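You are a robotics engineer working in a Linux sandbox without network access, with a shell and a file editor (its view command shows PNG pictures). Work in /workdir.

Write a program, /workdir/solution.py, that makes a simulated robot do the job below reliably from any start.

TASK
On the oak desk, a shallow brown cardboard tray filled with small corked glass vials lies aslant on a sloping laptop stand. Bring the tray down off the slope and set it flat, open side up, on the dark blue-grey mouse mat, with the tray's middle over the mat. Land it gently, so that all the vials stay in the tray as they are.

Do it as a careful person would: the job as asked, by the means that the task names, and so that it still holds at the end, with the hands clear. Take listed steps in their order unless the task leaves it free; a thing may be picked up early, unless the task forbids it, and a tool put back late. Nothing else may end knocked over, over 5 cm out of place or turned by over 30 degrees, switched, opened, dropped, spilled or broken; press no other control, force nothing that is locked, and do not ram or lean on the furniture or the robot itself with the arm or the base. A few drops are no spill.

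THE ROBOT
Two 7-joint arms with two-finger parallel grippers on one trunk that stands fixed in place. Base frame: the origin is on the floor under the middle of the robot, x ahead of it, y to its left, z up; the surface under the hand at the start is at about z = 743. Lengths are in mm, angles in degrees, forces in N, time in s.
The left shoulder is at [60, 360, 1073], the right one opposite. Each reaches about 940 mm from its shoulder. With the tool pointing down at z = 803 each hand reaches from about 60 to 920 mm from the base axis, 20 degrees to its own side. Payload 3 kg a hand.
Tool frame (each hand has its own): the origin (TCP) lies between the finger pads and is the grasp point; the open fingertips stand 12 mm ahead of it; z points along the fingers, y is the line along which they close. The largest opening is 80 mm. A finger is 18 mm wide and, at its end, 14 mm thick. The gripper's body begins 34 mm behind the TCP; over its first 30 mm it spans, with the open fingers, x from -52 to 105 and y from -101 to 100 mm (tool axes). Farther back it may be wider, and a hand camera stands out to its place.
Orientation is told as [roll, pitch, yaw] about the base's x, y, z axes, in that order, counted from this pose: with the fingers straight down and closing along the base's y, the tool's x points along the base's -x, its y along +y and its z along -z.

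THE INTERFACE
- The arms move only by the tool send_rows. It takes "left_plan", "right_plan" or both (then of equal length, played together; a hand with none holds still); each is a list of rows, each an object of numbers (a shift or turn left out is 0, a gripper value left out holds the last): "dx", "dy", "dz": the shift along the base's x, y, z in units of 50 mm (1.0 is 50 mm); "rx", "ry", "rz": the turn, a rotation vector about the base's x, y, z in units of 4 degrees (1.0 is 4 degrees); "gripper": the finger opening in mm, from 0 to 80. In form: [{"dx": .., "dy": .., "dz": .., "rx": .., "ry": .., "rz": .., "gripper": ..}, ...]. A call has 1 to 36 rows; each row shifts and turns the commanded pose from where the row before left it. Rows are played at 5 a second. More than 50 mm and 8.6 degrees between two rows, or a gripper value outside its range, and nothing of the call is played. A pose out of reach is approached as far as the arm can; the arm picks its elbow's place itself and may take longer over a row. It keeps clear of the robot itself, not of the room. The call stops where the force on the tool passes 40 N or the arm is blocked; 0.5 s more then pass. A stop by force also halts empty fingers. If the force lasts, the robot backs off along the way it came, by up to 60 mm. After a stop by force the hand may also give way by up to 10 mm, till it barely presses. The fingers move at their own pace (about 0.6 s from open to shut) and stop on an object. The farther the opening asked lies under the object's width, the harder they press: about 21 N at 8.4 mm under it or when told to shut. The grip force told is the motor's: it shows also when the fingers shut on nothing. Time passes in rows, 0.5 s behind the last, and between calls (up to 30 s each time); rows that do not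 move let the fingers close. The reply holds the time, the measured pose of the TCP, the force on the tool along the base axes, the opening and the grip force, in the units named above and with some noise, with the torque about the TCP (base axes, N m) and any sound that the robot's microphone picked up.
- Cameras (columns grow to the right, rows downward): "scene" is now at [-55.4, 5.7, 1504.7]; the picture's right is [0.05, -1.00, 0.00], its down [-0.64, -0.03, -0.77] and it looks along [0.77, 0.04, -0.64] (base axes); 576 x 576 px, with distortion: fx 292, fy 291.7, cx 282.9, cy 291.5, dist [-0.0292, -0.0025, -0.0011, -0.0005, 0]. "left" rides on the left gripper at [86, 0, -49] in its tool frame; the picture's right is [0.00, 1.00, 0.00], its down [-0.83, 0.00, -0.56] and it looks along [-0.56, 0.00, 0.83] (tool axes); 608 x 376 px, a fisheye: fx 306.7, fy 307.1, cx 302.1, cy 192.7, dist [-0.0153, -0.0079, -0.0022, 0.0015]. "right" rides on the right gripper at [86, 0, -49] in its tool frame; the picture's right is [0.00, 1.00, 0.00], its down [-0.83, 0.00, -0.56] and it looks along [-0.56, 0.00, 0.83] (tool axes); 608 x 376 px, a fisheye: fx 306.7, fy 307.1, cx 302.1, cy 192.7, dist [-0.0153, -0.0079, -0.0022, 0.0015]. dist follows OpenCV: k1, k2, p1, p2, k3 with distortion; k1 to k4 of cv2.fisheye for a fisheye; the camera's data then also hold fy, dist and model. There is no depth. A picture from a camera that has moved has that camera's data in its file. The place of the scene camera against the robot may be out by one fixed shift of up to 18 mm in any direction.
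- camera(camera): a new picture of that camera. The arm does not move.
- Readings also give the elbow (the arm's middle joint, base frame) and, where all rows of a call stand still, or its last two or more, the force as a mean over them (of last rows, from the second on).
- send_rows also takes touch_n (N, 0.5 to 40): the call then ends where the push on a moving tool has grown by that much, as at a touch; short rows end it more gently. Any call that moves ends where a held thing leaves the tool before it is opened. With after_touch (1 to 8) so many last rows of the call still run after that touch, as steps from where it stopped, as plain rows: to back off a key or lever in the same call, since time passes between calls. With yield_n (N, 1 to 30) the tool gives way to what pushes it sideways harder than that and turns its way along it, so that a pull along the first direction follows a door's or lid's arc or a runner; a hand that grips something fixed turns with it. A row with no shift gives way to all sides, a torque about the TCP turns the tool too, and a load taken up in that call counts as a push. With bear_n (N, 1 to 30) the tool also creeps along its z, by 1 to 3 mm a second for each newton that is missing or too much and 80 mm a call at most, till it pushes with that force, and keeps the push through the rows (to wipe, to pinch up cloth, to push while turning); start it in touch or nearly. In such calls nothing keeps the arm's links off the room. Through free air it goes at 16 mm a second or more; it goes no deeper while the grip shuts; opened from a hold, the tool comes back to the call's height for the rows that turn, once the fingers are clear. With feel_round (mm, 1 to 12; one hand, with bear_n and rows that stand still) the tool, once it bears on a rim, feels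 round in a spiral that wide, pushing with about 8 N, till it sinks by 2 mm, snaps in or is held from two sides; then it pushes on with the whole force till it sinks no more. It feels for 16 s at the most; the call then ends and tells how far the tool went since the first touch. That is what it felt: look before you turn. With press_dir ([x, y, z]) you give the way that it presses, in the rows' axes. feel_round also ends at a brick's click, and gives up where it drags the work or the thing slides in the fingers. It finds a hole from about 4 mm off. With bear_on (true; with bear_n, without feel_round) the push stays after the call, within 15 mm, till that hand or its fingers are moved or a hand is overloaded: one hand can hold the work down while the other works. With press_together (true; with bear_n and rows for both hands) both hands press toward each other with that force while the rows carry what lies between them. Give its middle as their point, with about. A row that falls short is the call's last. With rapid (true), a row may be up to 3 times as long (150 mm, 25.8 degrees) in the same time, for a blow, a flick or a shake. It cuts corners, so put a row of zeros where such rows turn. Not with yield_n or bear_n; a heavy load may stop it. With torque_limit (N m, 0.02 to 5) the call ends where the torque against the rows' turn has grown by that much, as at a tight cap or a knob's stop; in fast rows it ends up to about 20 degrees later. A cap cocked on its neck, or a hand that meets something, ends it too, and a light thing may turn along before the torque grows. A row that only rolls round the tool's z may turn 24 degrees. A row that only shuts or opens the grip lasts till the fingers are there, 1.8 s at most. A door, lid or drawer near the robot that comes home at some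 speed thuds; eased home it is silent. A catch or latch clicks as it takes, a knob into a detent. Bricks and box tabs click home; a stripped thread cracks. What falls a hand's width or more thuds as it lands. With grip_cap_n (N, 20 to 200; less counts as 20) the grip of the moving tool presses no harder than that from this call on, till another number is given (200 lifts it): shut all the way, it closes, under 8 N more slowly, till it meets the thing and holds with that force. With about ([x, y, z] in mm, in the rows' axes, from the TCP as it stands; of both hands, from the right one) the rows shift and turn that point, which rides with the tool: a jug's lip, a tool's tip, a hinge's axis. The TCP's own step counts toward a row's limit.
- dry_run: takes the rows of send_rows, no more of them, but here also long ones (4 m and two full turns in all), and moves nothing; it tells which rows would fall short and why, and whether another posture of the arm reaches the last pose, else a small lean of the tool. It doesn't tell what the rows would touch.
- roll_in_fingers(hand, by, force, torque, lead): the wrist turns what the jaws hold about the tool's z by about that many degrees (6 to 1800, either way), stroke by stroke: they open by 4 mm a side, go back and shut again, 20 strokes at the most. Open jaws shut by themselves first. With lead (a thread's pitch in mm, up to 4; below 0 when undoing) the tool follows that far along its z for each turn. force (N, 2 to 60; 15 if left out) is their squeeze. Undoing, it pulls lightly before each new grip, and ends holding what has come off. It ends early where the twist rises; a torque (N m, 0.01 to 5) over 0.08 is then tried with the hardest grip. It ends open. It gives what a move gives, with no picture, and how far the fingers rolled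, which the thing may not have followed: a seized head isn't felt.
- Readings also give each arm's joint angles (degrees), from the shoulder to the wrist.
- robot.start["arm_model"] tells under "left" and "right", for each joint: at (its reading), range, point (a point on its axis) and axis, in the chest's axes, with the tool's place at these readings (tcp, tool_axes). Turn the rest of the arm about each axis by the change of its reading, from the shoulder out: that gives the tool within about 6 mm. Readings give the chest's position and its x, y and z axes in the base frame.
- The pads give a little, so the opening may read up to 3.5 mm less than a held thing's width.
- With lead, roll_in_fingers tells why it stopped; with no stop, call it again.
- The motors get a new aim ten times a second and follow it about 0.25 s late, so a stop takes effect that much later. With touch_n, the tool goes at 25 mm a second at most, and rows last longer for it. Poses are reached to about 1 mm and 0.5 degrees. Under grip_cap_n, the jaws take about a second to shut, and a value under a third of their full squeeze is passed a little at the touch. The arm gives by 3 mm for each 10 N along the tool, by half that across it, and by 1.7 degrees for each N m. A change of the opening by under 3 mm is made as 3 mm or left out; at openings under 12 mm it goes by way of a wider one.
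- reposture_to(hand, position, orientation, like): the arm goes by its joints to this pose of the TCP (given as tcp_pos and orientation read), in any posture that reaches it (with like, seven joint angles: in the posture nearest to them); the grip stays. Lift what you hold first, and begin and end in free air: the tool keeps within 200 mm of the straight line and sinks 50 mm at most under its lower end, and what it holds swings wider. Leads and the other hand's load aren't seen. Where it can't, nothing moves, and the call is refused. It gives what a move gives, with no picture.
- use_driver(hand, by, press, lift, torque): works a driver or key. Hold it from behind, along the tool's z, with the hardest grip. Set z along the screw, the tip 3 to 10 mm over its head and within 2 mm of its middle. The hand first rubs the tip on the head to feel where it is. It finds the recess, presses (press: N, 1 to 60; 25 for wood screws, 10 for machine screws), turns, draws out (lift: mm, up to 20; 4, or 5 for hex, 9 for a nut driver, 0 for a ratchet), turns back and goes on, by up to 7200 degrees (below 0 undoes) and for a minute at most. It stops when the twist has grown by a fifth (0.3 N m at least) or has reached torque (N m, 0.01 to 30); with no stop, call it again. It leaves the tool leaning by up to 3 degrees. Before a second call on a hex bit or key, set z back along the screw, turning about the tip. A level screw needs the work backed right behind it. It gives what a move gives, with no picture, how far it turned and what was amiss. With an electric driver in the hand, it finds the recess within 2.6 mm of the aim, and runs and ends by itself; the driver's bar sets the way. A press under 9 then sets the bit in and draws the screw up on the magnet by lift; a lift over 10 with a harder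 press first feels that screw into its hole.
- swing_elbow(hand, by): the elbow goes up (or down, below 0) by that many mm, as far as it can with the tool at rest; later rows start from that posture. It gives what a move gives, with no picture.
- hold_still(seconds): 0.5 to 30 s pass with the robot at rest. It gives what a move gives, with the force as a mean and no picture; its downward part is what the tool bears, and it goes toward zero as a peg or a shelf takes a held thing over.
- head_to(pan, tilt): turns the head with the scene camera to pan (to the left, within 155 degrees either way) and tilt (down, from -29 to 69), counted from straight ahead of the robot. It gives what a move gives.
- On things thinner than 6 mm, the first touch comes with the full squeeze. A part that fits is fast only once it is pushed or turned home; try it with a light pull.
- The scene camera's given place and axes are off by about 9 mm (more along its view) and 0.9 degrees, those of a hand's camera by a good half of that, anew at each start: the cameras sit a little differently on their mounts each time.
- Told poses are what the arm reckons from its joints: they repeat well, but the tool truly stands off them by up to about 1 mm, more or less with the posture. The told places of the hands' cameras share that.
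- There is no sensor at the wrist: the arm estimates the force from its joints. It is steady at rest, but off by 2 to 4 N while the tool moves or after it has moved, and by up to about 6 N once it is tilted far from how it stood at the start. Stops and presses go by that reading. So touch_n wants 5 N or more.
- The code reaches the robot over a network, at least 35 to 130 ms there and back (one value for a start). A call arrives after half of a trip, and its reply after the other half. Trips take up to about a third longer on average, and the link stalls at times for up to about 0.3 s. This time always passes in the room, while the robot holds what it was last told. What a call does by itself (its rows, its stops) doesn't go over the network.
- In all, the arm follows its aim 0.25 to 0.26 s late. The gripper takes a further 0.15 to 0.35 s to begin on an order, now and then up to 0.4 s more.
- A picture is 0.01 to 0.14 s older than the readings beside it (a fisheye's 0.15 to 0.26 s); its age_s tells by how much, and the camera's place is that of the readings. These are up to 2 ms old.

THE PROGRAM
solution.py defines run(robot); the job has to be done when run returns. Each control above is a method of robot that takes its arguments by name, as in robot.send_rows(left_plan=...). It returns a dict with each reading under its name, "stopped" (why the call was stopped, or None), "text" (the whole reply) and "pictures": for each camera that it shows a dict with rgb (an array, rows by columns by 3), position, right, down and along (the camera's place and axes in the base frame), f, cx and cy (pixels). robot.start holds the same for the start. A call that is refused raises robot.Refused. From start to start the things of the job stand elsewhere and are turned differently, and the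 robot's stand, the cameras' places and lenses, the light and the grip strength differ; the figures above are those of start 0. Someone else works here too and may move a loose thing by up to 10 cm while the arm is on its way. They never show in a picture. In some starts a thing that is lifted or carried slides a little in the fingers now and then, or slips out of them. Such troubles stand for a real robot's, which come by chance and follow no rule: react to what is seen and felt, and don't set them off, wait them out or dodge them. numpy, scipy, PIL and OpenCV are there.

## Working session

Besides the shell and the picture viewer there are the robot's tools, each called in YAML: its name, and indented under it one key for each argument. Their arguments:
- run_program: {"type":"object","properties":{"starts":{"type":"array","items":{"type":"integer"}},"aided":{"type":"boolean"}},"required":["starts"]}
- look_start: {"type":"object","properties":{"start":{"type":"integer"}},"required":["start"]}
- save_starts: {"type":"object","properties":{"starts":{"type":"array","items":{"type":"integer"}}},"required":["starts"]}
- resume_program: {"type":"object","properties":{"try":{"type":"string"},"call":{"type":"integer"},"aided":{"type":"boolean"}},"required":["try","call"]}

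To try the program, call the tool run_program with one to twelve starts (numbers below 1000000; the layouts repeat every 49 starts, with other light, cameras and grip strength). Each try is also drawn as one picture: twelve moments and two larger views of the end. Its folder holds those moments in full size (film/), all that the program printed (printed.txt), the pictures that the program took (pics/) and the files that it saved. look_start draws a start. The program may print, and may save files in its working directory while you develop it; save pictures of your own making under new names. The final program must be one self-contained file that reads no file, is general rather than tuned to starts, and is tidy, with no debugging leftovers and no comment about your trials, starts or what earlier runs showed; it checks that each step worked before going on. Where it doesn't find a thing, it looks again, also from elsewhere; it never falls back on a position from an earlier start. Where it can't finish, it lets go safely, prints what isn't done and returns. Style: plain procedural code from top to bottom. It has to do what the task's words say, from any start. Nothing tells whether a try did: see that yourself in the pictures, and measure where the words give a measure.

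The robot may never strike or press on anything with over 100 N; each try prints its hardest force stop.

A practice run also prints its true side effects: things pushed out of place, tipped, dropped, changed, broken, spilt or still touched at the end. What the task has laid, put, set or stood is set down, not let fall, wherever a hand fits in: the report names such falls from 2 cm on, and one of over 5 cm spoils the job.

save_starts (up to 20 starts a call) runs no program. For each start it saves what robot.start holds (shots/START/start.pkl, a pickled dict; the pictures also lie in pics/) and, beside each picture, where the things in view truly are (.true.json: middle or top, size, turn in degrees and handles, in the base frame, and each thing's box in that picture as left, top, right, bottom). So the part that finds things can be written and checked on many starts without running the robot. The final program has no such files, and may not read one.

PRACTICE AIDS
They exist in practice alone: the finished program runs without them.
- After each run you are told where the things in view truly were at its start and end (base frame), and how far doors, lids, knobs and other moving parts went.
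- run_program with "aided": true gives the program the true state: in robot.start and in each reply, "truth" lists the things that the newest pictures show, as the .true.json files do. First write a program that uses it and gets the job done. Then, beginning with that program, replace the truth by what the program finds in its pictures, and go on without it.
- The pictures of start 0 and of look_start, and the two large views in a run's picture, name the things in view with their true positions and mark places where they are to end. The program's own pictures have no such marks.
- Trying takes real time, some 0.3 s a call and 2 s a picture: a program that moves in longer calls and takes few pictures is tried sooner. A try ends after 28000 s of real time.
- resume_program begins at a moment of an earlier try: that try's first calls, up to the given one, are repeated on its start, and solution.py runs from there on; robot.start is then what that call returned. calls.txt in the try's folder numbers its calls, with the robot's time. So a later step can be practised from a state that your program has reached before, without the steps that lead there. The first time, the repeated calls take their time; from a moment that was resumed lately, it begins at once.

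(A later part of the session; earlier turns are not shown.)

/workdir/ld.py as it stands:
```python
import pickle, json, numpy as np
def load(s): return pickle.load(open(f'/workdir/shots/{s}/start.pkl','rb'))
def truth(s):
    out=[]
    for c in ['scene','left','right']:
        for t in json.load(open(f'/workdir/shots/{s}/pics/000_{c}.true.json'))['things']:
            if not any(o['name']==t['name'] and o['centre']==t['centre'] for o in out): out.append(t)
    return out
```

View /tmp/a.png

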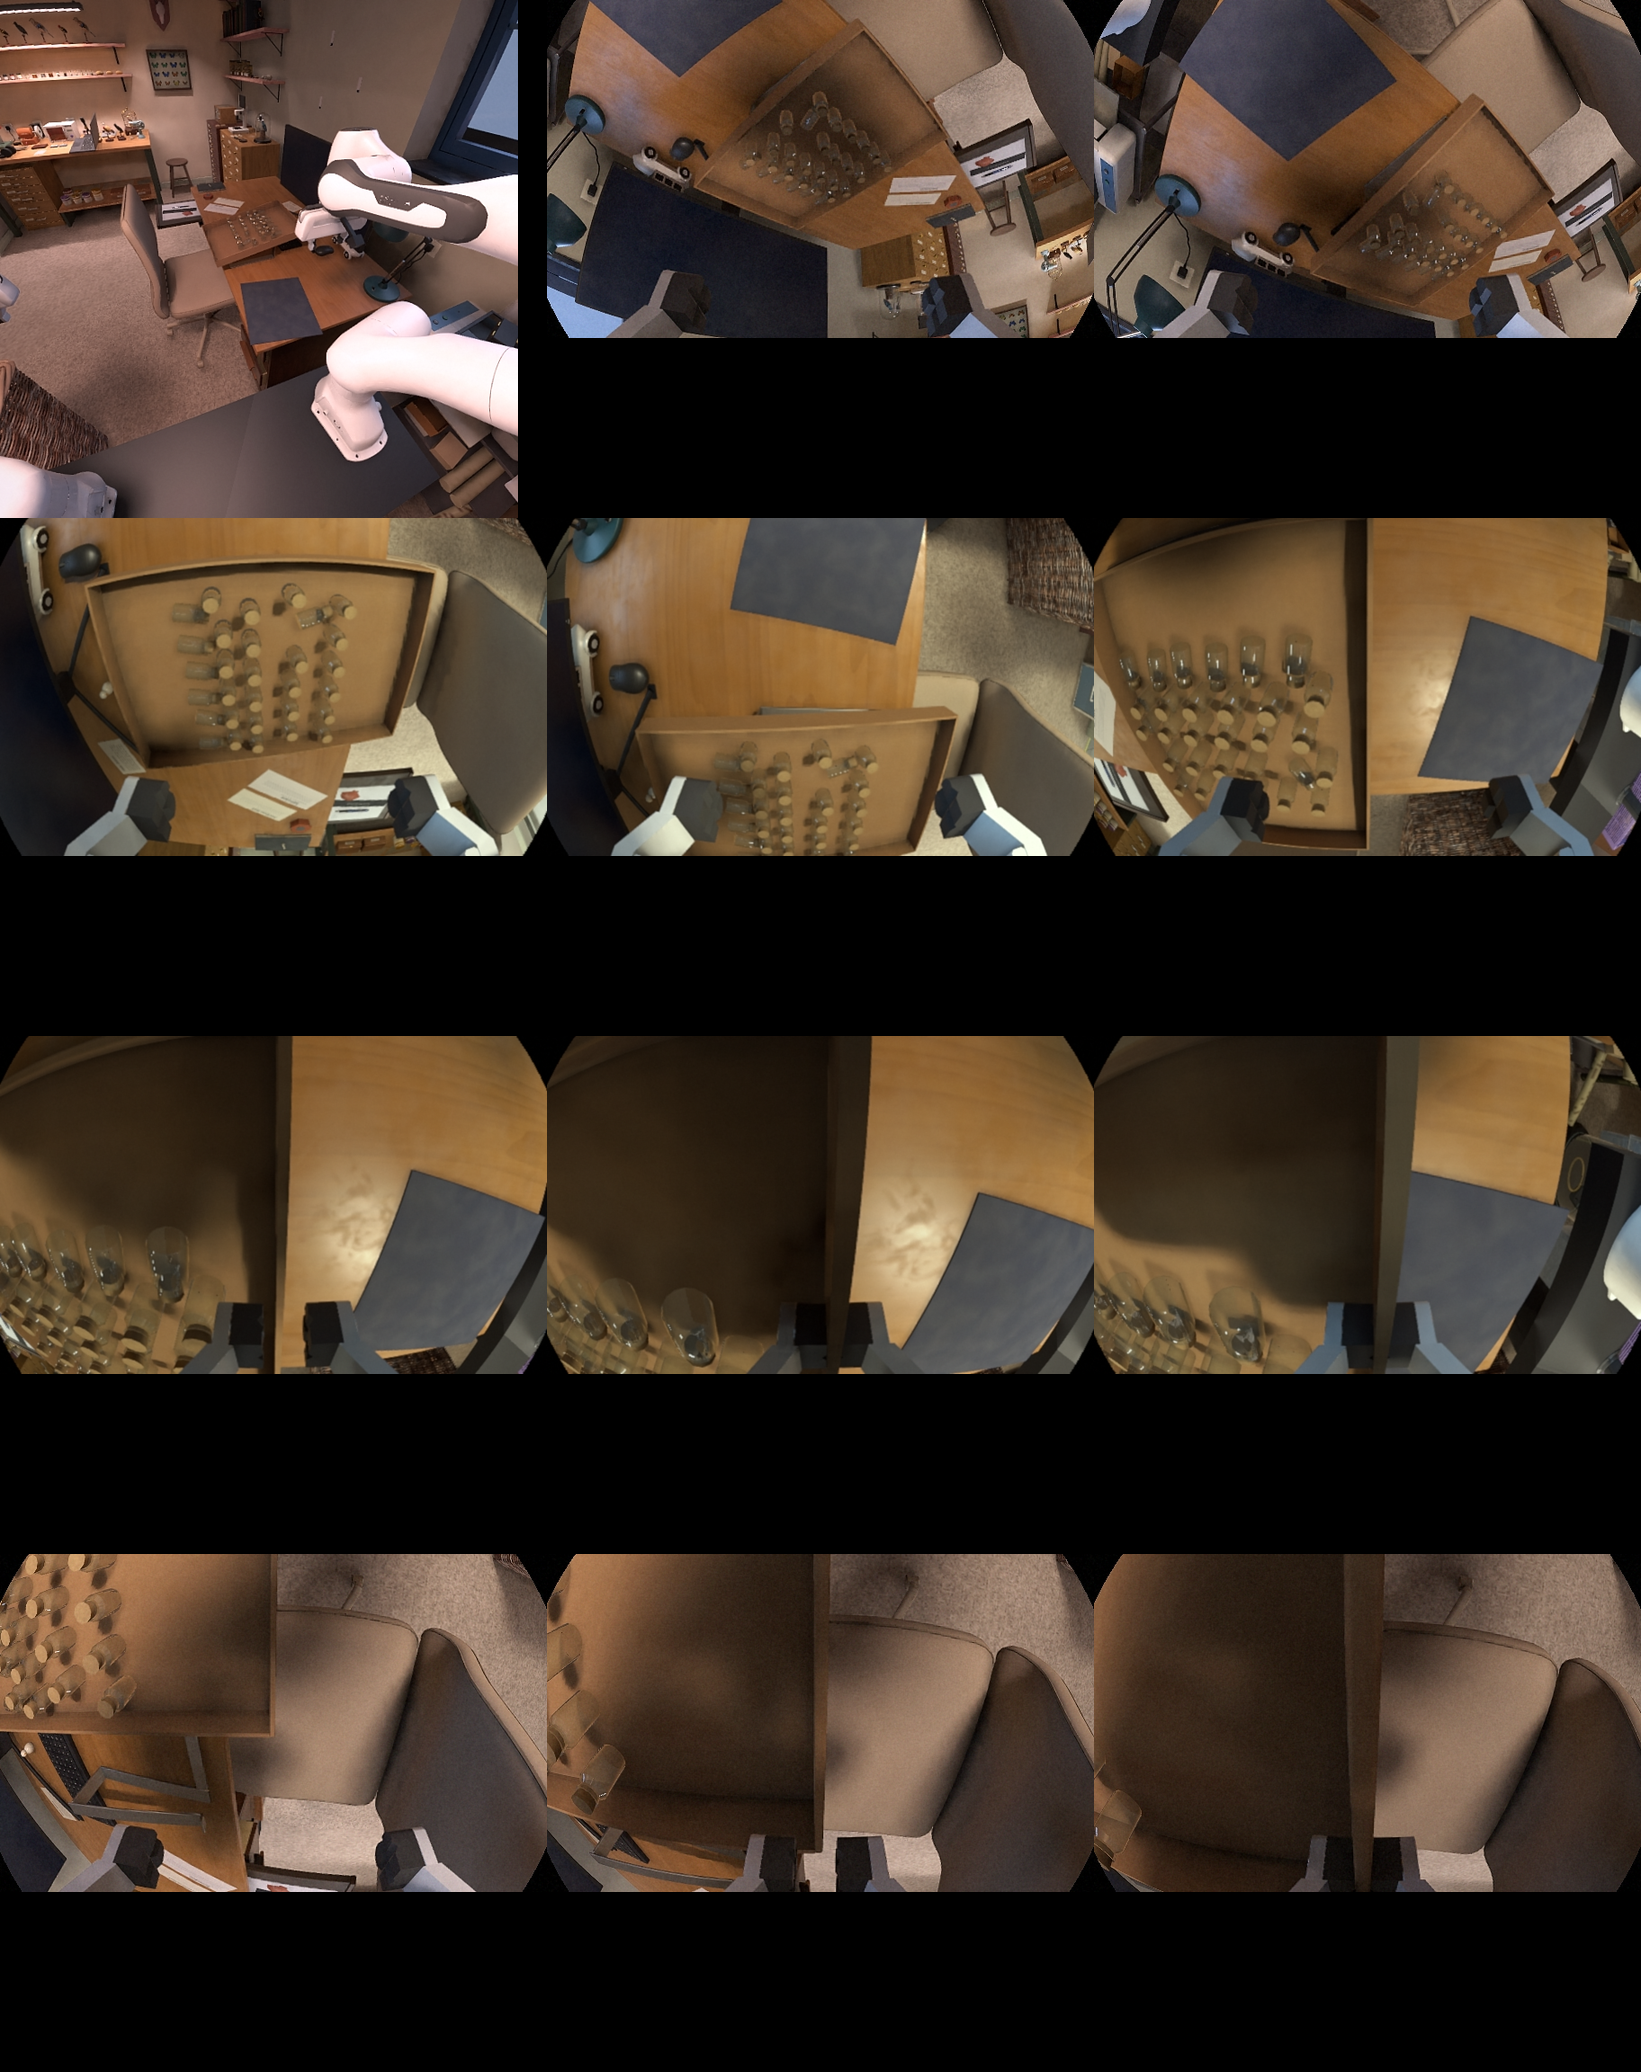

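```bash
cd /workdir && cat > /tmp/t.py <<'E'
import sys; sys.path.insert(0,'/workdir')
from ld import *
for s in range(49):
    st=load(s); tr={t['name']:t for t in truth(s)}
    t=tr['cardboard tray']; m=tr.get('mouse mat'); 
    f=lambda v: ','.join('%d'%x for x in v)
    print(s,'tray',f(t['centre']),int(t['yaw']),'mat',f(m['centre'][:2]),'shade',f(tr['desk lamp shade']['centre']) if 'desk lamp shade' in tr else '','head',f(st['head pan, tilt']),'L',f(st['left_tcp_pos']),'R',f(st['right_tcp_pos']))
print([k for k in st])
E
python /tmp/t.py
```

```text
0 tray 754,335,853 -129 mat 628,34 shade 813,-250,1057 head 3,39 L 415,331,1065 R 605,-142,1006
1 tray 732,203,859 -134 mat 505,-47 shade 735,-385,1062 head 7,54 L 494,345,1095 R 498,-176,1066
2 tray 716,287,850 -129 mat 481,5 shade  head 4,48 L 498,333,1086 R 406,-59,1093
3 tray 888,381,861 -136 mat 621,179 shade 871,-207,1064 head 9,50 L 446,505,1076 R 569,6,1042
4 tray 814,194,858 -141 mat 499,-35 shade 751,-391,1062 head 2,55 L 588,336,1052 R 613,-203,1060
5 tray 874,408,864 -134 mat 645,55 shade 876,-180,1068 head 2,49 L 540,406,1083 R 538,-31,1028
6 tray 976,-262,863 -174 mat 540,-297 shade 599,-713,1067 head -12,49 L 407,53,1077 R 423,-474,1110
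7 tray 942,-251,856 -174 mat 520,-303 shade 568,-705,1059 head -26,43 L 548,17,1084 R 398,-354,1070
8 tray 766,302,861 -132 mat 519,-20 shade  head 0,47 L 494,333,1047 R 406,-54,1080
9 tray 692,295,851 -129 mat 432,28 shade  head 8,49 L 488,481,1015 R 481,-61,1029
10 tray 728,169,852 -94 mat 753,-184 shade  head -5,41 L 587,275,1047 R 543,-258,1072
11 tray 905,390,857 -136 mat 753,55 shade 892,-198,1060 head 15,44 L 532,336,1092 R 604,-31,1074
12 tray 924,-251,856 -174 mat 552,-261 shade 548,-702,1059 head -9,52 L 484,16,1089 R 462,-381,1100
13 tray 774,175,854 -141 mat 512,-121 shade  head -11,48 L 596,282,1036 R 510,-164,1100
14 tray 960,-293,849 -175 mat 545,-293 shade 575,-738,1053 head -17,39 L 409,34,1096 R 499,-413,1010
15 tray 874,374,857 -136 mat 637,144 shade 862,-214,1061 head 13,45 L 515,391,1110 R 482,-49,1033
16 tray 759,242,858 -134 mat 474,-32 shade  head 6,52 L 462,341,1030 R 405,-66,1093
17 tray 889,330,848 -138 mat 637,-16 shade 855,-257,1053 head 1,38 L 489,374,1051 R 602,-182,1004
18 tray 720,310,849 -129 mat 455,3 shade 776,-275,1053 head -2,55 L 447,289,1058 R 532,-127,1027
19 tray 756,125,861 -142 mat 412,-101 shade 682,-458,1066 head -9,56 L 501,168,1112 R 618,-203,1102
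20 tray 968,-298,866 -176 mat 555,-346 shade 580,-740,1069 head -25,37 L 546,-1,1028 R 413,-520,1054
21 tray 881,339,866 -138 mat 597,45 shade  head 0,39 L 535,389,1014 R 408,-45,1080
22 tray 839,350,849 -134 mat 627,53 shade 843,-238,1054 head 5,47 L 464,445,1090 R 616,-34,1066
23 tray 877,-172,864 -174 mat 572,-145 shade 503,-626,1068 head -18,50 L 479,70,1034 R 435,-301,1034
24 tray 894,303,852 -139 mat 594,30 shade  head 9,48 L 444,280,1018 R 406,-51,1050
25 tray 699,302,858 -128 mat 438,28 shade 765,-282,1061 head 4,55 L 419,316,1064 R 597,-117,1017
26 tray 708,287,854 -128 mat 514,-52 shade 774,-298,1057 head 7,45 L 541,433,1096 R 585,-121,1103
27 tray 737,229,853 -133 mat 477,-2 shade 751,-359,1056 head -6,50 L 493,282,1064 R 676,-138,1012
28 tray 842,320,852 -136 mat 563,32 shade 827,-268,1055 head 12,42 L 564,400,1016 R 569,-110,1041
29 tray 771,142,854 -142 mat 456,-49 shade 698,-441,1057 head -10,43 L 557,314,1039 R 555,-189,1087
30 tray 752,220,856 -136 mat 447,-52 shade 733,-367,1059 head 0,53 L 482,325,1048 R 643,-203,1038
31 tray 885,318,858 -139 mat 645,77 shade 841,-268,1061 head 10,52 L 420,344,1103 R 484,-37,1042
32 tray 916,-268,859 -175 mat 502,-406 shade 536,-717,1063 head -21,46 L 629,-2,1031 R 413,-383,1030
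33 tray 842,-357,865 -180 mat 434,-325 shade 425,-771,1069 head -20,41 L 482,-54,1014 R 348,-449,1037
34 tray 831,300,863 -137 mat 494,36 shade 809,-288,1068 head 11,45 L 480,321,1098 R 665,-143,1010
35 tray 925,320,863 -141 mat 609,-2 shade 863,-265,1066 head 1,38 L 461,366,1088 R 615,-160,1086
36 tray 955,-239,848 -173 mat 587,-338 shade 587,-698,1053 head -23,53 L 537,3,1100 R 480,-427,1037
37 tray 723,226,857 -136 mat 415,-48 shade 704,-362,1062 head -5,54 L 579,340,1016 R 632,-225,1051
38 tray 896,247,861 -141 mat 614,-28 shade 828,-337,1064 head 1,43 L 564,273,1081 R 544,-103,1109
39 tray 771,315,862 -131 mat 565,-44 shade 809,-272,1066 head 2,44 L 530,324,1046 R 520,-154,1104
40 tray 765,164,859 -140 mat 514,-108 shade 706,-421,1064 head -4,52 L 562,260,1077 R 539,-188,1095
41 tray 906,405,849 -135 mat 684,135 shade  head 3,50 L 405,421,1023 R 409,-41,1070
42 tray 861,348,857 -135 mat 665,54 shade  head 0,40 L 458,323,1055 R 409,-40,1082
43 tray 714,278,861 -129 mat 412,-15 shade  head -3,51 L 592,358,1081 R 483,-38,1041
44 tray 902,398,853 -136 mat 657,70 shade 889,-190,1056 head 14,44 L 409,358,1102 R 480,-69,1029
45 tray 941,-211,858 -174 mat 520,-223 shade 569,-665,1063 head -22,49 L 686,114,1072 R 426,-384,1094
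46 tray 929,363,864 -137 mat 683,54 shade 902,-225,1068 head 10,47 L 563,414,1101 R 656,-99,1088
47 tray 920,-231,851 -173 mat 595,-288 shade 551,-689,1053 head -8,46 L 668,31,1085 R 499,-434,1099
48 tray 819,160,858 -142 mat 545,-138 shade 743,-424,1061 head -11,42 L 527,267,1019 R 476,-206,1015
['stopped', 'text', 't', 'left_tcp_pos', 'left_orientation', 'left_ft_force', 'left_wrist_torque', 'left_opening', 'left_grasp_force', 'left_joint angles', 'left_elbow', 'right_tcp_pos', 'right_orientation', 'right_ft_force', 'right_wrist_torque', 'right_opening', 'right_grasp_force', 'right_joint angles', 'right_elbow', 'chest position', 'chest axes', 'head pan, tilt', 'pictures', 'arm_model']
```

```bash
cd /workdir && cat > /tmp/t.py <<'E'
import sys,pickle,glob; sys.path.insert(0,'/workdir')
import numpy as np, cv2
from PIL import Image
rows=[]
for r in ['010_start33','010_start9','009_start46']:
    L=pickle.load(open(f'runs/{r}/log.pkl','rb'))
    a=[p for p in L if p['tag']=='low_hover'][0]; b=[p for p in L if p['tag']=='low_near'][0]
    print(a['opening'],b['opening'])
    im=np.hstack([a['rgb'][270:,60:220],b['rgb'][270:,200:400],a['rgb'][270:,390:550]])
    rows.append((255*(im/255.)**0.6).astype(np.uint8))
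Image.fromarray(cv2.resize(np.vstack(rows),None,fx=3,fy=3,interpolation=cv2.INTER_CUBIC)).save('/tmp/a.png')
print([(p['cam'],p['tag']) for p in L]); print(L[1].keys())
E
python /tmp/t.py
```

```text
80.0 13.6
80.0 13.9
79.8 14.4
[('scene', 'park'), ('left', 'tray'), ('left', 'both'), ('right', 'tray'), ('right', 'both'), ('scene', 'park2'), ('left', 'side_hover'), ('left', 'side_near'), ('left', 'side_shut'), ('left', 'pulled'), ('scene', 'pulled'), ('right', 'side_hover'), ('right', 'side_near'), ('right', 'side_shut'), ('right', 'pulled'), ('scene', 'pulled'), ('left', 'low_hover'), ('left', 'low_near'), ('left', 'low_shut'), ('right', 'lift'), ('left', 'lift'), ('right', 'low'), ('left', 'low'), ('left', 'left_it'), ('right', 'left_it'), ('scene', 'end')]
dict_keys(['position', 'right', 'down', 'along', 'f', 'cx', 'cy', 'fy', 'dist', 'model', 'age_s', 'rgb', 'cam', 'tag', 'truth', 't', 'tool', 'opening'])
```

View /tmp/a.png

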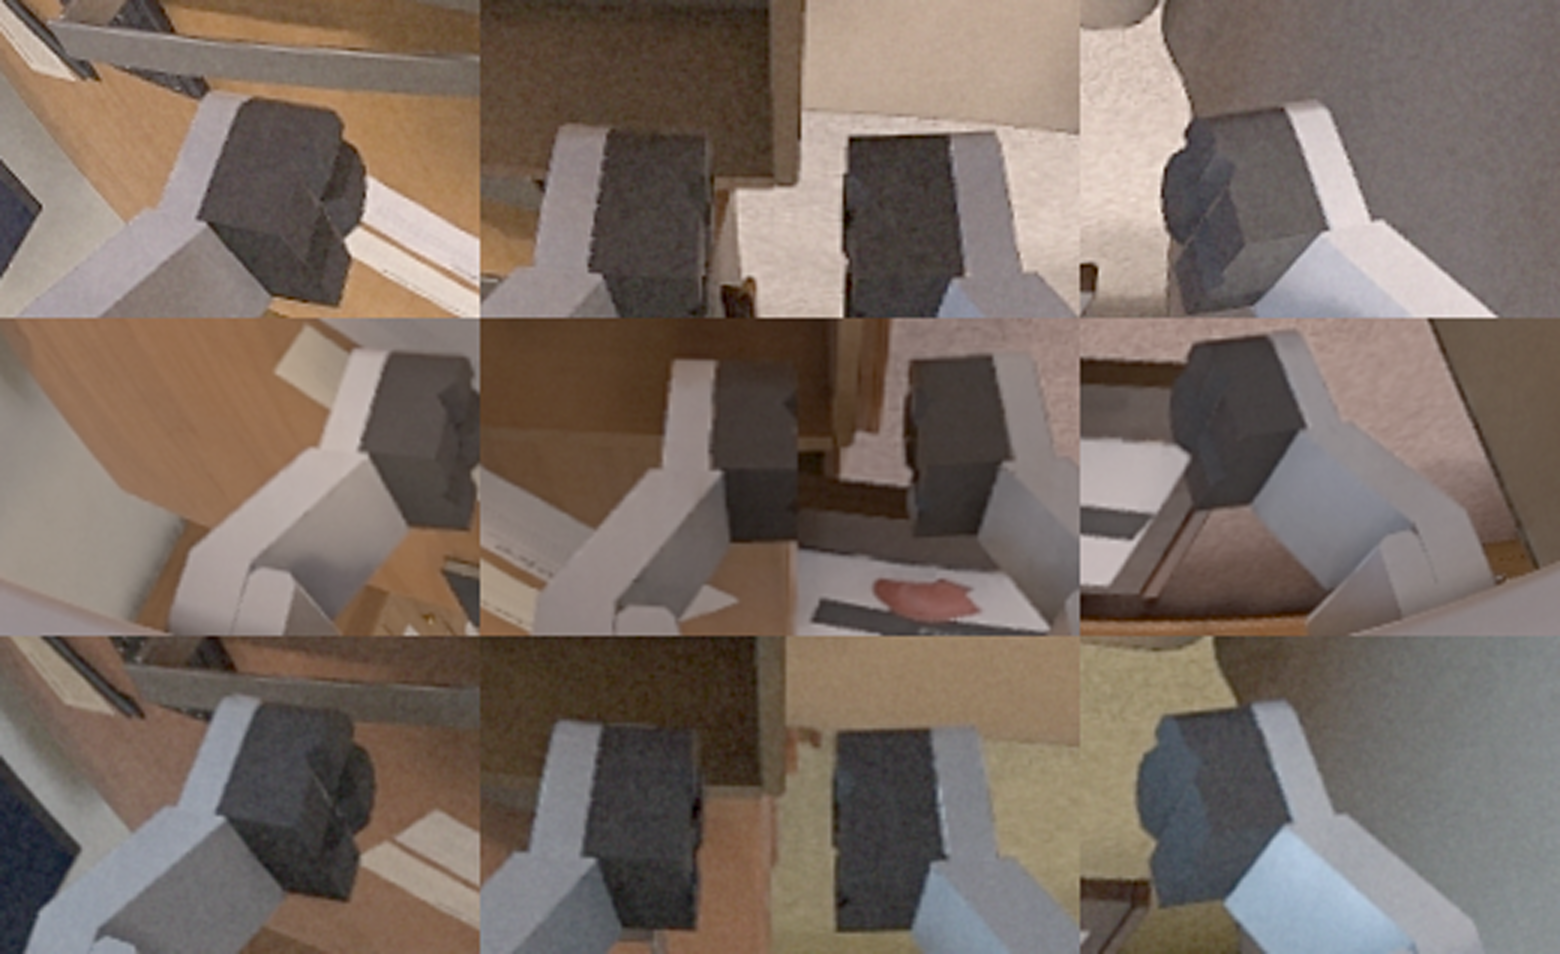

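```bash
cd /workdir && cat > perc.py <<'E'
import numpy as np, cv2
from scipy.spatial.transform import Rotation as Rot
UP=np.array([0,0,1.]); WALL=4.
TRAY,SIZE,MAT,MATSIZE=slice(0,6),slice(6,9),slice(9,13),slice(13,15)
MOUNT={'scene':slice(15,21),'left':slice(21,27),'right':slice(27,33)}
rng=np.random.default_rng(0)
def turn(v): return Rot.from_rotvec(np.radians(v)).as_matrix()
def tray_axes(x): return Rot.from_euler('xyz',x[3:6],degrees=True).as_matrix()
def camera_frame(x,pic):
    A=np.column_stack([pic['right'],pic['down'],pic['along']]); e=x[MOUNT[pic['cam']]]
    return pic['position']+A@e[:3],A@turn(e[3:])
def project(x,pic,P):
    eye,A=camera_frame(x,pic); a,b,z=np.moveaxis((P-eye)@A,-1,0); k=pic['dist']
    if pic['model']=='fisheye':
        r=np.hypot(a,b)+1e-9; t=np.minimum(np.arctan2(r,z),1.5); s=t*(1+k[0]*t**2+k[1]*t**4+k[2]*t**6+k[3]*t**8)/r; a,b=a*s,b*s
    else:
        z=np.maximum(z,1); u=np.clip(a/z,-1.6,1.6); v=np.clip(b/z,-1.6,1.6); r=u*u+v*v; s=1+k[0]*r+k[1]*r**2+k[4]*r**3
        a=u*s+2*k[2]*u*v+k[3]*(r+2*u*u); b=v*s+k[2]*(r+2*v*v)+2*k[3]*u*v
    return np.stack([pic['f']*a+pic['cx'],pic['fy']*b+pic['cy']],-1)
def in_picture(pic,px,margin=4):
    h,w=pic['rgb'].shape[:2]
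    ok=(px>margin).all(-1)&(px<[w-1-margin,h-1-margin]).all(-1)
    return ok&(np.linalg.norm(px-[pic['cx'],pic['cy']],axis=-1)<(305-margin if pic['model']=='fisheye' else 999))
def place(x,pic,thing,q):
    if thing=='tray': return x[:3]+(q[...,:3]*x[SIZE]+q[...,3:])@tray_axes(x).T
    if thing=='mat': return x[9:12]+(q[...,:3]*[x[13],x[14],0])@turn(UP*x[12]).T
    return pic['tool'][0]+q[...,3:]@pic['tool'][1].T
FING=dict(pad=10.,out=14.,tip=12.,base=-9.,face=9.)
def outline(x,pic,thing):
    """edges as (name, start, end); a point is three shares of the size and an offset in mm"""
    E=[]
    if thing=='hand':
        g=pic['opening']/2; F=FING
        for s in (1,-1):
            for name,a,b in (('pad',(F['face'],F['pad'],F['base']+1),(F['face'],F['pad'],F['tip']-2)),
                        ('out',(F['face'],F['out'],F['base']+1),(F['face'],F['out'],F['tip']-2)),
                        ('tip',(F['face'],13,F['tip']),(F['face'],1,F['tip']))):
                a,b=(a,b)[::s]
                E.append((name,np.array([0,0,0,a[0],s*(g+a[1]),a[2]]),np.array([0,0,0,b[0],s*(g+b[1]),b[2]])))
        return E
    eye=(camera_frame(x,pic)[0]-x[:3])@tray_axes(x)
    for n in np.array([[1,0,0],[0,1,0],[-1,0,0],[0,-1,0.]]):
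        e=np.cross(UP,n); out=eye@n-abs(n)@x[SIZE]/2
        lines=[('mat',0,0)] if thing=='mat' else [('outer',0,0),('inner',WALL,0)]
        if thing=='tray' and out>.12*eye[2]: lines.append(('foot',0,1))
        if thing=='tray' and out<-WALL-.12*eye[2]: lines.append(('floor',WALL,1))
        for name,inset,low in lines:
            off=-inset*n+UP*inset*low
            E.append((name,np.r_[n/2-.48*e-UP*low,off],np.r_[n/2+.48*e-UP*low,off]))
    return E
def visible(x,pic,thing,P):
    ok=in_picture(pic,project(x,pic,P)); eye=camera_frame(x,pic)[0]
    if thing!='hand' and 'tool' in pic:
        p,R=pic['tool']; o=(eye-p)@R; d=(P-eye)@R
        hit=o+d*((9-o[0])/np.minimum(d[...,:1],-1e-6))
        ok&=~((hit[...,2]<17)&(abs(hit[...,1])>pic['opening']/2-12))
    if thing=='mat':
        T=tray_axes(x); o=(eye-x[:3])@T; d=(P-eye)@T
        for z in (0,-x[8]):
            hit=o+d*((z-o[2])/np.minimum(d[...,2:],-1e-6))
            ok&=(abs(hit[...,:2])>x[6:8]/2+8).any(-1)
    return ok
def sample(img,px):
    m=px.reshape(-1,px.shape[-2],2).astype(np.float32)
    return cv2.remap(img,m,None,cv2.INTER_LINEAR,borderMode=cv2.BORDER_REPLICATE).reshape(px.shape[:-1]+img.shape[2:])
def tones(pic):
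    return cv2.GaussianBlur(np.log(pic['rgb'].astype(np.float32)+12),(0,0),.7)
OFFS=np.arange(-48,48.1,.5); G0=.02
def edge_pieces(x,pic,thing):
    span=24 if pic['cam']=='scene' or thing=='hand' else 40
    u=np.linspace(0,1,150); Q=[]; names=[]
    for name,a,b in outline(x,pic,thing):
        P=place(x,pic,thing,a+u[:,None]*(b-a)); ok=visible(x,pic,thing,P)
        run=np.r_[0,np.cumsum(np.minimum(np.linalg.norm(np.diff(project(x,pic,P),axis=0),axis=1),30)*ok[1:]*ok[:-1])]
        n=int(run[-1]/span+.5)
        if n:
            Q+=list((a+np.interp((np.arange(n*12)+.5)/(n*12)*run[-1],run,u)[:,None]*(b-a)).reshape(n,12,6)); names+=[name]*n
    if not Q: return None
    Q=np.array(Q); px=project(x,pic,place(x,pic,thing,Q))
    t=np.gradient(px,axis=1); N=t[...,::-1]*[-1,1]/np.linalg.norm(t,axis=-1,keepdims=True)
    J=np.stack([((project(y,pic,place(y,pic,thing,Q))-px)*N).sum(-1).mean(1)/.01 for y in x+.01*np.eye(len(x))],1)
    grid=px[:,:,None]+N[:,:,None]*OFFS[:,None]
    g=np.gradient(sample(tones(pic),grid),.5,axis=2)*in_picture(pic,grid,2)[...,None]
    g=np.sort(g,axis=1)[:,3:9].mean(1)
    m=np.sqrt((g**2).mean(-1)+4*g.var(-1))
    peak=(m>np.roll(m,1,1))&(m>=np.roll(m,-1,1))
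    S=peak*m**2/(m**2+G0**2)
    names=np.array(names)
    S[names=='pad']*=2*(g[names=='pad'].mean(-1)*SG>.04)
    S[names=='out']*=1
    return dict(J=J,S=S,names=names,g=g,px=px,N=N)
SG=1
from scipy.ndimage import gaussian_filter1d
def blur(S,sig):
    d=OFFS[:,None]-OFFS; K=np.exp(-d**2/(2*sig**2)); return S@K,(S*OFFS)@K
def best(S,sig):
    d=OFFS[:,None]-OFFS; K=np.exp(-d**2/(2*sig**2)); return (S[:,:,None]*K).max(1)
def lookup(B,d):
    return B[np.arange(len(B)),np.clip(np.rint((d-OFFS[0])*2),0,len(OFFS)-1).astype(int)]
GAIN=2.
def solve(J,S,L,u0,tries=60):
    """most likely whitened shift u (prior about u0)"""
    A=J@L; ladder=[8,5.5,4,2.8,2,1.4,1,.8]; tables=[blur(S,s) for s in ladder]; fit=gaussian_filter1d(S,1.6,axis=1)*1.6*2.507
    def settle(U,first):
        for sig,(B,M) in list(zip(ladder,tables))[first:]:
            for _ in range(3):
                d=U@A.T; b=lookup(B,d)+1e-6; W=GAIN*b/(b+.3)/sig**2
                H=(A.T*W[:,None])@A+np.eye(len(u0))
                U=np.linalg.solve(H,((W*lookup(M,d)/b)@A+u0)[...,None])[...,0]
        return U,GAIN*lookup(fit,U@A.T).sum(1)-((U-u0)**2).sum(1)/2,H
    pool=[]
    U=u0+rng.normal(size=(tries,len(u0)))*rng.uniform(0,1,(tries,1)); U[0]=0
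    U,score,H=settle(U,0); i=score.argmax(); top=score[i],U[i],H[i]
    for first in (2,3,4,2,3,4):
        V=top[1]+rng.normal(size=(tries,len(u0)))@np.linalg.cholesky(np.linalg.inv(np.eye(len(u0))+A.T@A/len(A)*len(u0)/(2*ladder[first])**2)).T
        U,score,H=settle(V,first); i=score.argmax()
        if score[i]>top[0]: top=score[i],U[i],H[i]
    return top,lookup(fit,A@top[1])
def fit(x0,C,pics,things=('tray','mat','hand'),rounds=3,x=None):
    L=np.linalg.cholesky(C); x=x0.copy() if x is None else x.copy()
    for _ in range(rounds):
        parts=[(i,t,edge_pieces(x,p,t)) for i,p in enumerate(pics) for t in things if t!='hand' or 'tool' in p]
        parts=[q for q in parts if q[2]]
        J=np.vstack([q[2]['J'] for q in parts]); S=np.vstack([q[2]['S'] for q in parts])
        (score,u,H),match=solve(J,S,L,np.linalg.solve(L,x0-x))
        x=x+L@u
    res={}; k=0
    for i,t,q in parts: n=len(q['S']); res[i,t]=(round(float(match[k:k+n].mean()),2),n); k+=n
    return x,L@np.linalg.inv(H)@L.T,res
SIG=np.r_[15,15,10,.7,.7,2.5, 15,20,2.5, 15,15,8,2.5, 6,6, 8,8,10,.6,.6,.6, [3.5,3.5,3.5,.35,.35,.35]*2]
def draw(x,pic,scale=1,things=('tray','mat','hand')):
    im=cv2.resize((255*(pic['rgb']/255.)**.6).astype(np.uint8),None,fx=scale,fy=scale,interpolation=cv2.INTER_CUBIC)
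    for t in things:
        if t=='hand' and 'tool' not in pic: continue
        for name,a,b in outline(x,pic,t):
            P=place(x,pic,t,a+np.linspace(0,1,8 if t=='hand' else 50)[:,None]*(b-a))
            for p in project(x,pic,P)[visible(x,pic,t,P)]:
                cv2.circle(im,tuple(np.rint((p+.5)*scale-.5).astype(int).tolist()),1,{'outer':(255,0,0),'inner':(0,255,0),'floor':(0,255,255),'foot':(255,0,255)}.get(name,(255,255,0)),-1)
    return im
def from_truth(tr):
    tr={t['name']:t for t in tr}; x=np.zeros(33); t=tr['cardboard tray']; m=tr['mouse mat']
    x[3:6]=10.2 if t['tilt']>5 else 0,0,t['yaw']; x[SIZE]=t['size']; x[:3]=t['centre']+tray_axes(x)[:,2]*x[8]/2
    x[MAT]=*(m['centre']+UP*1.5),m['yaw']; x[MATSIZE]=m['size'][:2]
    return x
E
cat > /tmp/t.py <<'E'
import sys,pickle,glob,time; sys.path.insert(0,'/workdir')
import perc; from perc import *
from PIL import Image
np.set_printoptions(precision=1,suppress=True,linewidth=200)
L=pickle.load(open('runs/010_start9/log.pkl','rb'))
xt=from_truth(L[0]['truth'])
e=edge_pieces(xt,L[1],'hand'); print(e['names'], e['N'][:,5])
E
python /tmp/t.py
```

```text
['pad' 'pad' 'out' 'out' 'tip' 'pad' 'pad' 'out' 'out' 'tip'] [[ 0.9 -0.4]
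 [ 0.9 -0.4]
 [ 0.9 -0.4]
 [ 0.9 -0.4]
 [-0.1 -1. ]
 [-0.9 -0.4]
 [-0.9 -0.3]
 [-0.9 -0.4]
 [-0.9 -0.4]
 [ 0.1 -1. ]]
```

```bash
cd /workdir && cat > t1.py <<'E'
import sys,pickle,glob,time; sys.path.insert(0,'/workdir')
import perc; from perc import *
from PIL import Image
np.set_printoptions(precision=1,suppress=True,linewidth=200)
r2=np.random.default_rng(1)
for r in sorted(glob.glob('runs/009*')+glob.glob('runs/010*')):
    L=pickle.load(open(r+'/log.pkl','rb'))
    xt=from_truth(L[0]['truth'])
    x0=xt.copy(); x0[:15]+=SIG[:15]*r2.normal(size=15)*.7; x0[3:5]=10.2,0; x0[SIZE]=330,420,40; x0[MATSIZE]=270,300
    pics=[L[0],L[1],L[3]]
    t=time.time(); x,C,res=fit(x0,np.diag(SIG**2),pics)
    print(r[5:],'%.1fs'%(time.time()-t),(x-xt)[:15],[v[0] for v in res.values()])
    if r.endswith('33'): Image.fromarray(np.vstack([draw(x,p,2) for p in pics[1:]])).save('/tmp/a.png'); print(np.sqrt(np.diag(C)),x[15:])
E
OMP_NUM_THREADS=1 python t1.py
```

```text
009_start10 0.6s [-0.4 -0.7 -4.9  0.2 -0.3 -0.4  1.7  1.6  1.  -1.6 -2.4 -4.6  0.4 -0.2 -0.3] [0.9, 0.98, 0.8, 0.99, 0.92, 0.84, 0.95, 0.98]
009_start20 0.5s [ 1.6 -3.3 -6.   0.5  0.2  0.1  2.   0.8  0.9 -0.8 -3.8 -5.5  0.5 -1.1 -0.8] [0.89, 0.97, 0.79, 0.99, 0.74, 0.81, 0.95]
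009_start46 0.5s [ 2.2 -2.9  1.1 -0.2 -0.4 -0.3  5.4 -3.3 -0.  -4.8 -1.   6.5  0.1 -7.6 -0.9] [0.82, 1.0, 0.76, 0.84, 0.93, 0.8, 0.99, 0.97]
010_start10 0.6s [-0.  -0.7 -5.3  0.2 -0.3 -0.5  1.9  2.5  1.2 -1.2 -3.5 -6.9  0.3  1.6  0.8] [0.91, 0.98, 0.83, 0.99, 0.99, 0.8, 0.99, 0.97]
010_start11 0.5s [-0.2  3.4  2.8 -0.2  0.3  0.1  1.6  2.2 -0.3 -1.5  3.4  1.7  0.4 -2.6 -2. ] [0.8, 0.99, 0.74, 0.99, 1.03, 0.82, 0.99, 0.87]
010_start19 0.6s [ 7.4 -2.5 -4.  -0.1  0.3  0.3  5.4 17.9  2.6 -6.7 -5.9 -0.9 -0.5  4.4  4.2] [0.83, 0.88, 0.77, 0.96, 0.69, 0.71, 1.02]
010_start23 0.6s [-2.3  1.9  1.6  0.1  0.2  0.2 -3.7 -6.   0.1 -0.9  0.3  3.2  1.  -3.8 -4.4] [0.89, 0.89, 0.76, 0.99, 0.53, 0.75, 0.97, 0.96]
010_start33 0.5s [-8.5  2.   8.2  0.   0.1 -0.1 -2.9 -7.8 -0.7 -3.7  3.2  7.3 -0.2 -3.2 -5. ] [0.82, 0.92, 0.8, 0.99, 0.87, 0.76, 0.95]
[1.3 1.2 1.3 0.2 0.2 0.2 1.5 1.5 0.4 1.6 2.4 3.1 0.4 2.6 2.3 5.5 4.8 4.7 0.3 0.3 0.2 0.3 0.2 0.3 0.1 0.1 0.1 0.5 0.3 0.3 0.2 0.2 0.1] [ -1.3  -0.7 -16.2   0.2   0.4  -0.1   1.8   0.2   2.1   0.2  -0.2  -0.2   0.3  -4.3   1.   -0.4  -0.1   0.2]
010_start9 0.5s [  0.5  -7.3  -8.6   0.5  -0.4   0.8 -16.8  -1.4   0.1   5.8  -1.2  -3.1   0.6  -1.6  -1.5] [0.82, 1.0, 0.73, 0.99, 0.59, 0.69, 0.01, 0.94]
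```

View /tmp/a.png

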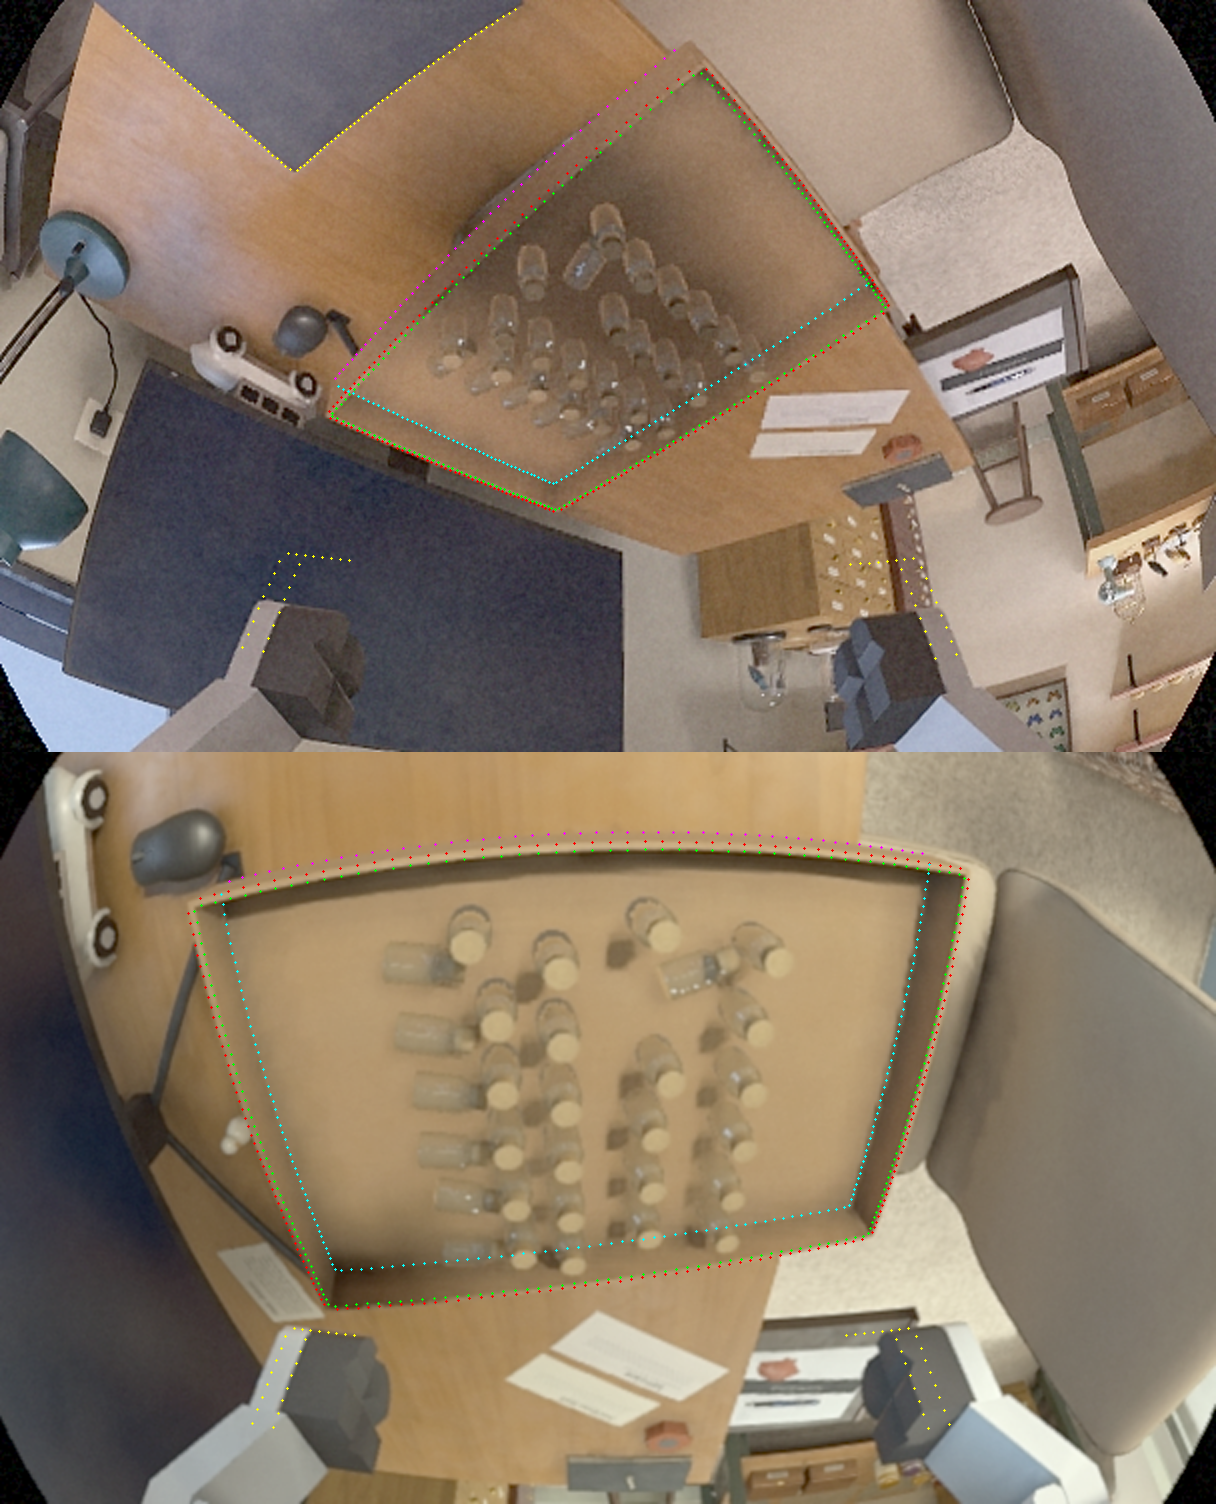

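```bash
cd /workdir && python - <<'E'
import re
s=open('perc.py').read()
s=s.replace("""    return pic['position']+A@e[:3],A@turn(e[3:])
""","""    pivot=pic['tool'][0] if 'tool' in pic else pic['position']; slip=A@turn(e[3:])@A.T
    return pivot+slip@(pic['position']-pivot)+A@e[:3],slip@A
""")
a=s.index("    return pic['tool'][0]+q"); b=s.index("def outline")
s=s[:a]+s[b:]
a=s.index("    if thing=='hand':\n        g="); b=s.index("    eye=(camera_frame(x,pic)[0]-x[:3])")
s=s[:a]+s[b:]
s=s.replace("""    S[names=='pad']*=2*(g[names=='pad'].mean(-1)*SG>.04)
    S[names=='out']*=1
""","").replace("('tray','mat','hand')","('tray','mat')")
s+='''
FING=[9,10,12,-9]
def finger_pairs(pic,gap):
    """pairs of points across the edges of the black pads: light side, dark side"""
    face,pad,tip,base=FING
    pairs=[((face,pad+gap,z),(face,pad-gap,z)) for z in np.linspace(base+2,tip-2,8)]
    pairs+=[((x,pad+gap,base-gap),(x,pad-1.4*gap,base)) for x in np.linspace(-6,7,5)]
    pairs+=[((face,y,tip+gap),(face,y,tip-gap)) for y in np.linspace(2,8,3)]
    P=np.array(pairs)+[0,pic['opening']/2,0]
    return pic['tool'][0]+np.vstack([P,P*[1,-1,1]])@pic['tool'][1].T
def camera_shift(pic):
    A=np.column_stack([pic['right'],pic['down'],pic['along']]); grey=tones(pic).mean(-1); shift=np.zeros(3)
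    for step,n in ((1.2,12),(.3,7)):
        shifts=shift+step*(np.indices([2*n+1]*3).reshape(3,-1).T-n)
        P=finger_pairs(pic,max(step,.5))-(shifts@A.T)[:,None,None]
        v=sample(grey,project(np.zeros(33),pic,P).reshape(len(shifts),-1,2))
        score=np.tanh((v[:,::2]-v[:,1::2])/.6).mean(1)
        shift=shifts[score.argmax()]
    return shift,score.max()
'''
open('perc.py','w').write(s)
E
cat > t2.py <<'E'
import sys,pickle,glob,time; sys.path.insert(0,'/workdir')
import perc; from perc import *
from ld import *
from PIL import Image
np.set_printoptions(precision=2,suppress=True,linewidth=200)
DOWN=np.diag([-1.,1,-1]); out=[]; acc=0
for s in list(range(52))+[55,56,59,98]:
    st=load(s)
    for h in ('left','right'):
        p=dict(st['pictures'][h],cam=h,opening=st[h+'_opening'],tool=(np.array(st[h+'_tcp_pos']),Rot.from_euler('xyz',st[h+'_orientation'],degrees=True).as_matrix()@DOWN))
        sh,sc=camera_shift(p); out.append([*sh,sc])
        x=np.zeros(33); x[MOUNT[h]][:3]=sh
        z,y=np.meshgrid(np.arange(20,-25,-.1),np.arange(-10,25,.1),indexing='ij')
        ims=[sample(p['rgb'].astype(np.float32),project(x,p,p['tool'][0]+np.stack([9+0*y,sg*(y+p['opening']/2),z],-1)@p['tool'][1].T)) for sg in (1,-1)]
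        acc=acc+np.log(np.hstack(ims)+12)
out=np.array(out); print(out.mean(0),out.std(0),out.min(0),out.max(0)); print(np.sort(out[:,3])[:10])
im=np.exp(acc/len(out))-12; im=(255*(im/im.max())**.7).astype(np.uint8).copy()
for o in (0,350):
    for y in (0,10,14): im[::6,o+100+y*10]=(255,0,0)
for z in (12,0,-9): im[200-z*10,::6]=(255,0,0)
Image.fromarray(im).save('/tmp/a.png')
E
OMP_NUM_THREADS=1 python t2.py
```

```text
[-0.65  1.07 -5.43  0.58] [3.46 3.5  6.25 0.05] [-11.1   -8.4  -15.6    0.34] [ 6.9  10.2  13.8   0.69]
[0.34 0.4  0.46 0.47 0.48 0.48 0.49 0.5  0.51 0.51]
```

View /tmp/a.png

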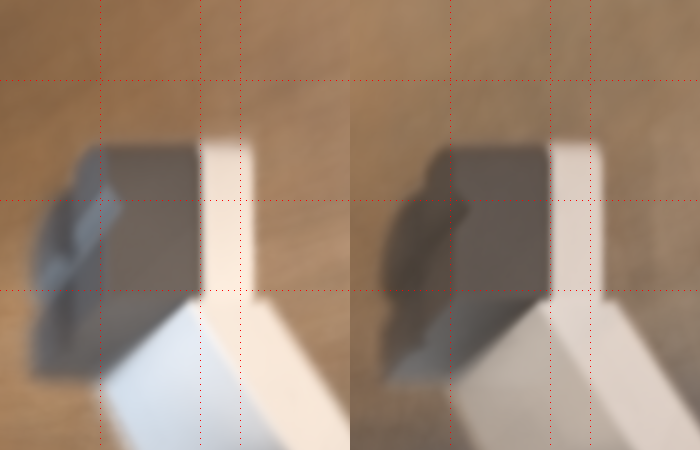

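```bash
cd /workdir && cat > t2.py <<'E'
import sys,pickle,glob,time; sys.path.insert(0,'/workdir')
import perc; from perc import *
from ld import *
from PIL import Image
np.set_printoptions(precision=2,suppress=True,linewidth=200)
perc.FING[:]=eval(sys.argv[1]); F=perc.FING
DOWN=np.diag([-1.,1,-1]); out=[]; acc=0
def rect(p,sh):
    x=np.zeros(33); x[MOUNT[p['cam']]][:3]=sh
    z,y=np.meshgrid(np.arange(20,-15,-.1),np.arange(-10,25,.1),indexing='ij')
    return np.log(np.hstack([sample(p['rgb'].astype(np.float32),project(x,p,p['tool'][0]+np.stack([F[0]+0*y,sg*(y+p['opening']/2),z],-1)@p['tool'][1].T)) for sg in (1,-1)])+12)
for s in list(range(52))+[55,56,59,98]:
    st=load(s)
    for h in ('left','right'):
        p=dict(st['pictures'][h],cam=h,opening=st[h+'_opening'],tool=(np.array(st[h+'_tcp_pos']),Rot.from_euler('xyz',st[h+'_orientation'],degrees=True).as_matrix()@DOWN))
        sh,sc=camera_shift(p); out.append([*sh,sc]); acc=acc+rect(p,sh)
out=np.array(out); print(out.mean(0),out.std(0),out.min(0),out.max(0)); print(np.sort(out[:,3])[:10])
A=acc/len(out); B=[]
for r in sorted(glob.glob('runs/009*')+glob.glob('runs/010*')):
    L=pickle.load(open(r+'/log.pkl','rb'))
    for a,b in zip(L,L[1:]):
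        if b['tag'].endswith('near'): B.append(rect(b,camera_shift(a)[0]))
B=np.mean(B,0); ims=[]
for M in (A,B):
    g=M.mean(-1); print('pad edge',[np.argmax(np.gradient(g[130:220,o+160:o+240].mean(0)))/10+6 for o in (0,350)],'out',[np.argmin(np.gradient(g[130:220,o+220:o+280].mean(0)))/10+12 for o in (0,350)],'tip',[20-np.argmax(np.gradient(g[:200,o+210:o+235].mean(1)))/10 for o in (0,350)])
    im=np.exp(M)-12; im=(255*(im/im.max())**.7).astype(np.uint8).copy()
    for o in (0,350):
        for y in (0,F[1],14): im[::6,o+100+int(y*10)]=(255,0,0)
    for z in (F[2],0,F[3]): im[200-int(z*10),::6]=(255,0,0)
    ims.append(im)
Image.fromarray(np.vstack(ims)).save('/tmp/a.png')
E
OMP_NUM_THREADS=1 python t2.py "[9,9,8.5,-6.5]"
```

```text
[-0.47  0.49 -1.6   0.74] [3.43 3.41 6.18 0.08] [-11.1  -8.7 -14.1   0.4] [ 6.9   9.6  15.    0.87]
[0.4  0.54 0.57 0.58 0.58 0.58 0.6  0.61 0.62 0.63]
pad edge [np.float64(9.0), np.float64(9.0)] out [np.float64(14.2), np.float64(14.2)] tip [np.float64(8.2), np.float64(8.0)]
pad edge [np.float64(9.3), np.float64(9.1)] out [np.float64(14.8), np.float64(14.0)] tip [np.float64(7.199999999999999), np.float64(9.0)]
```

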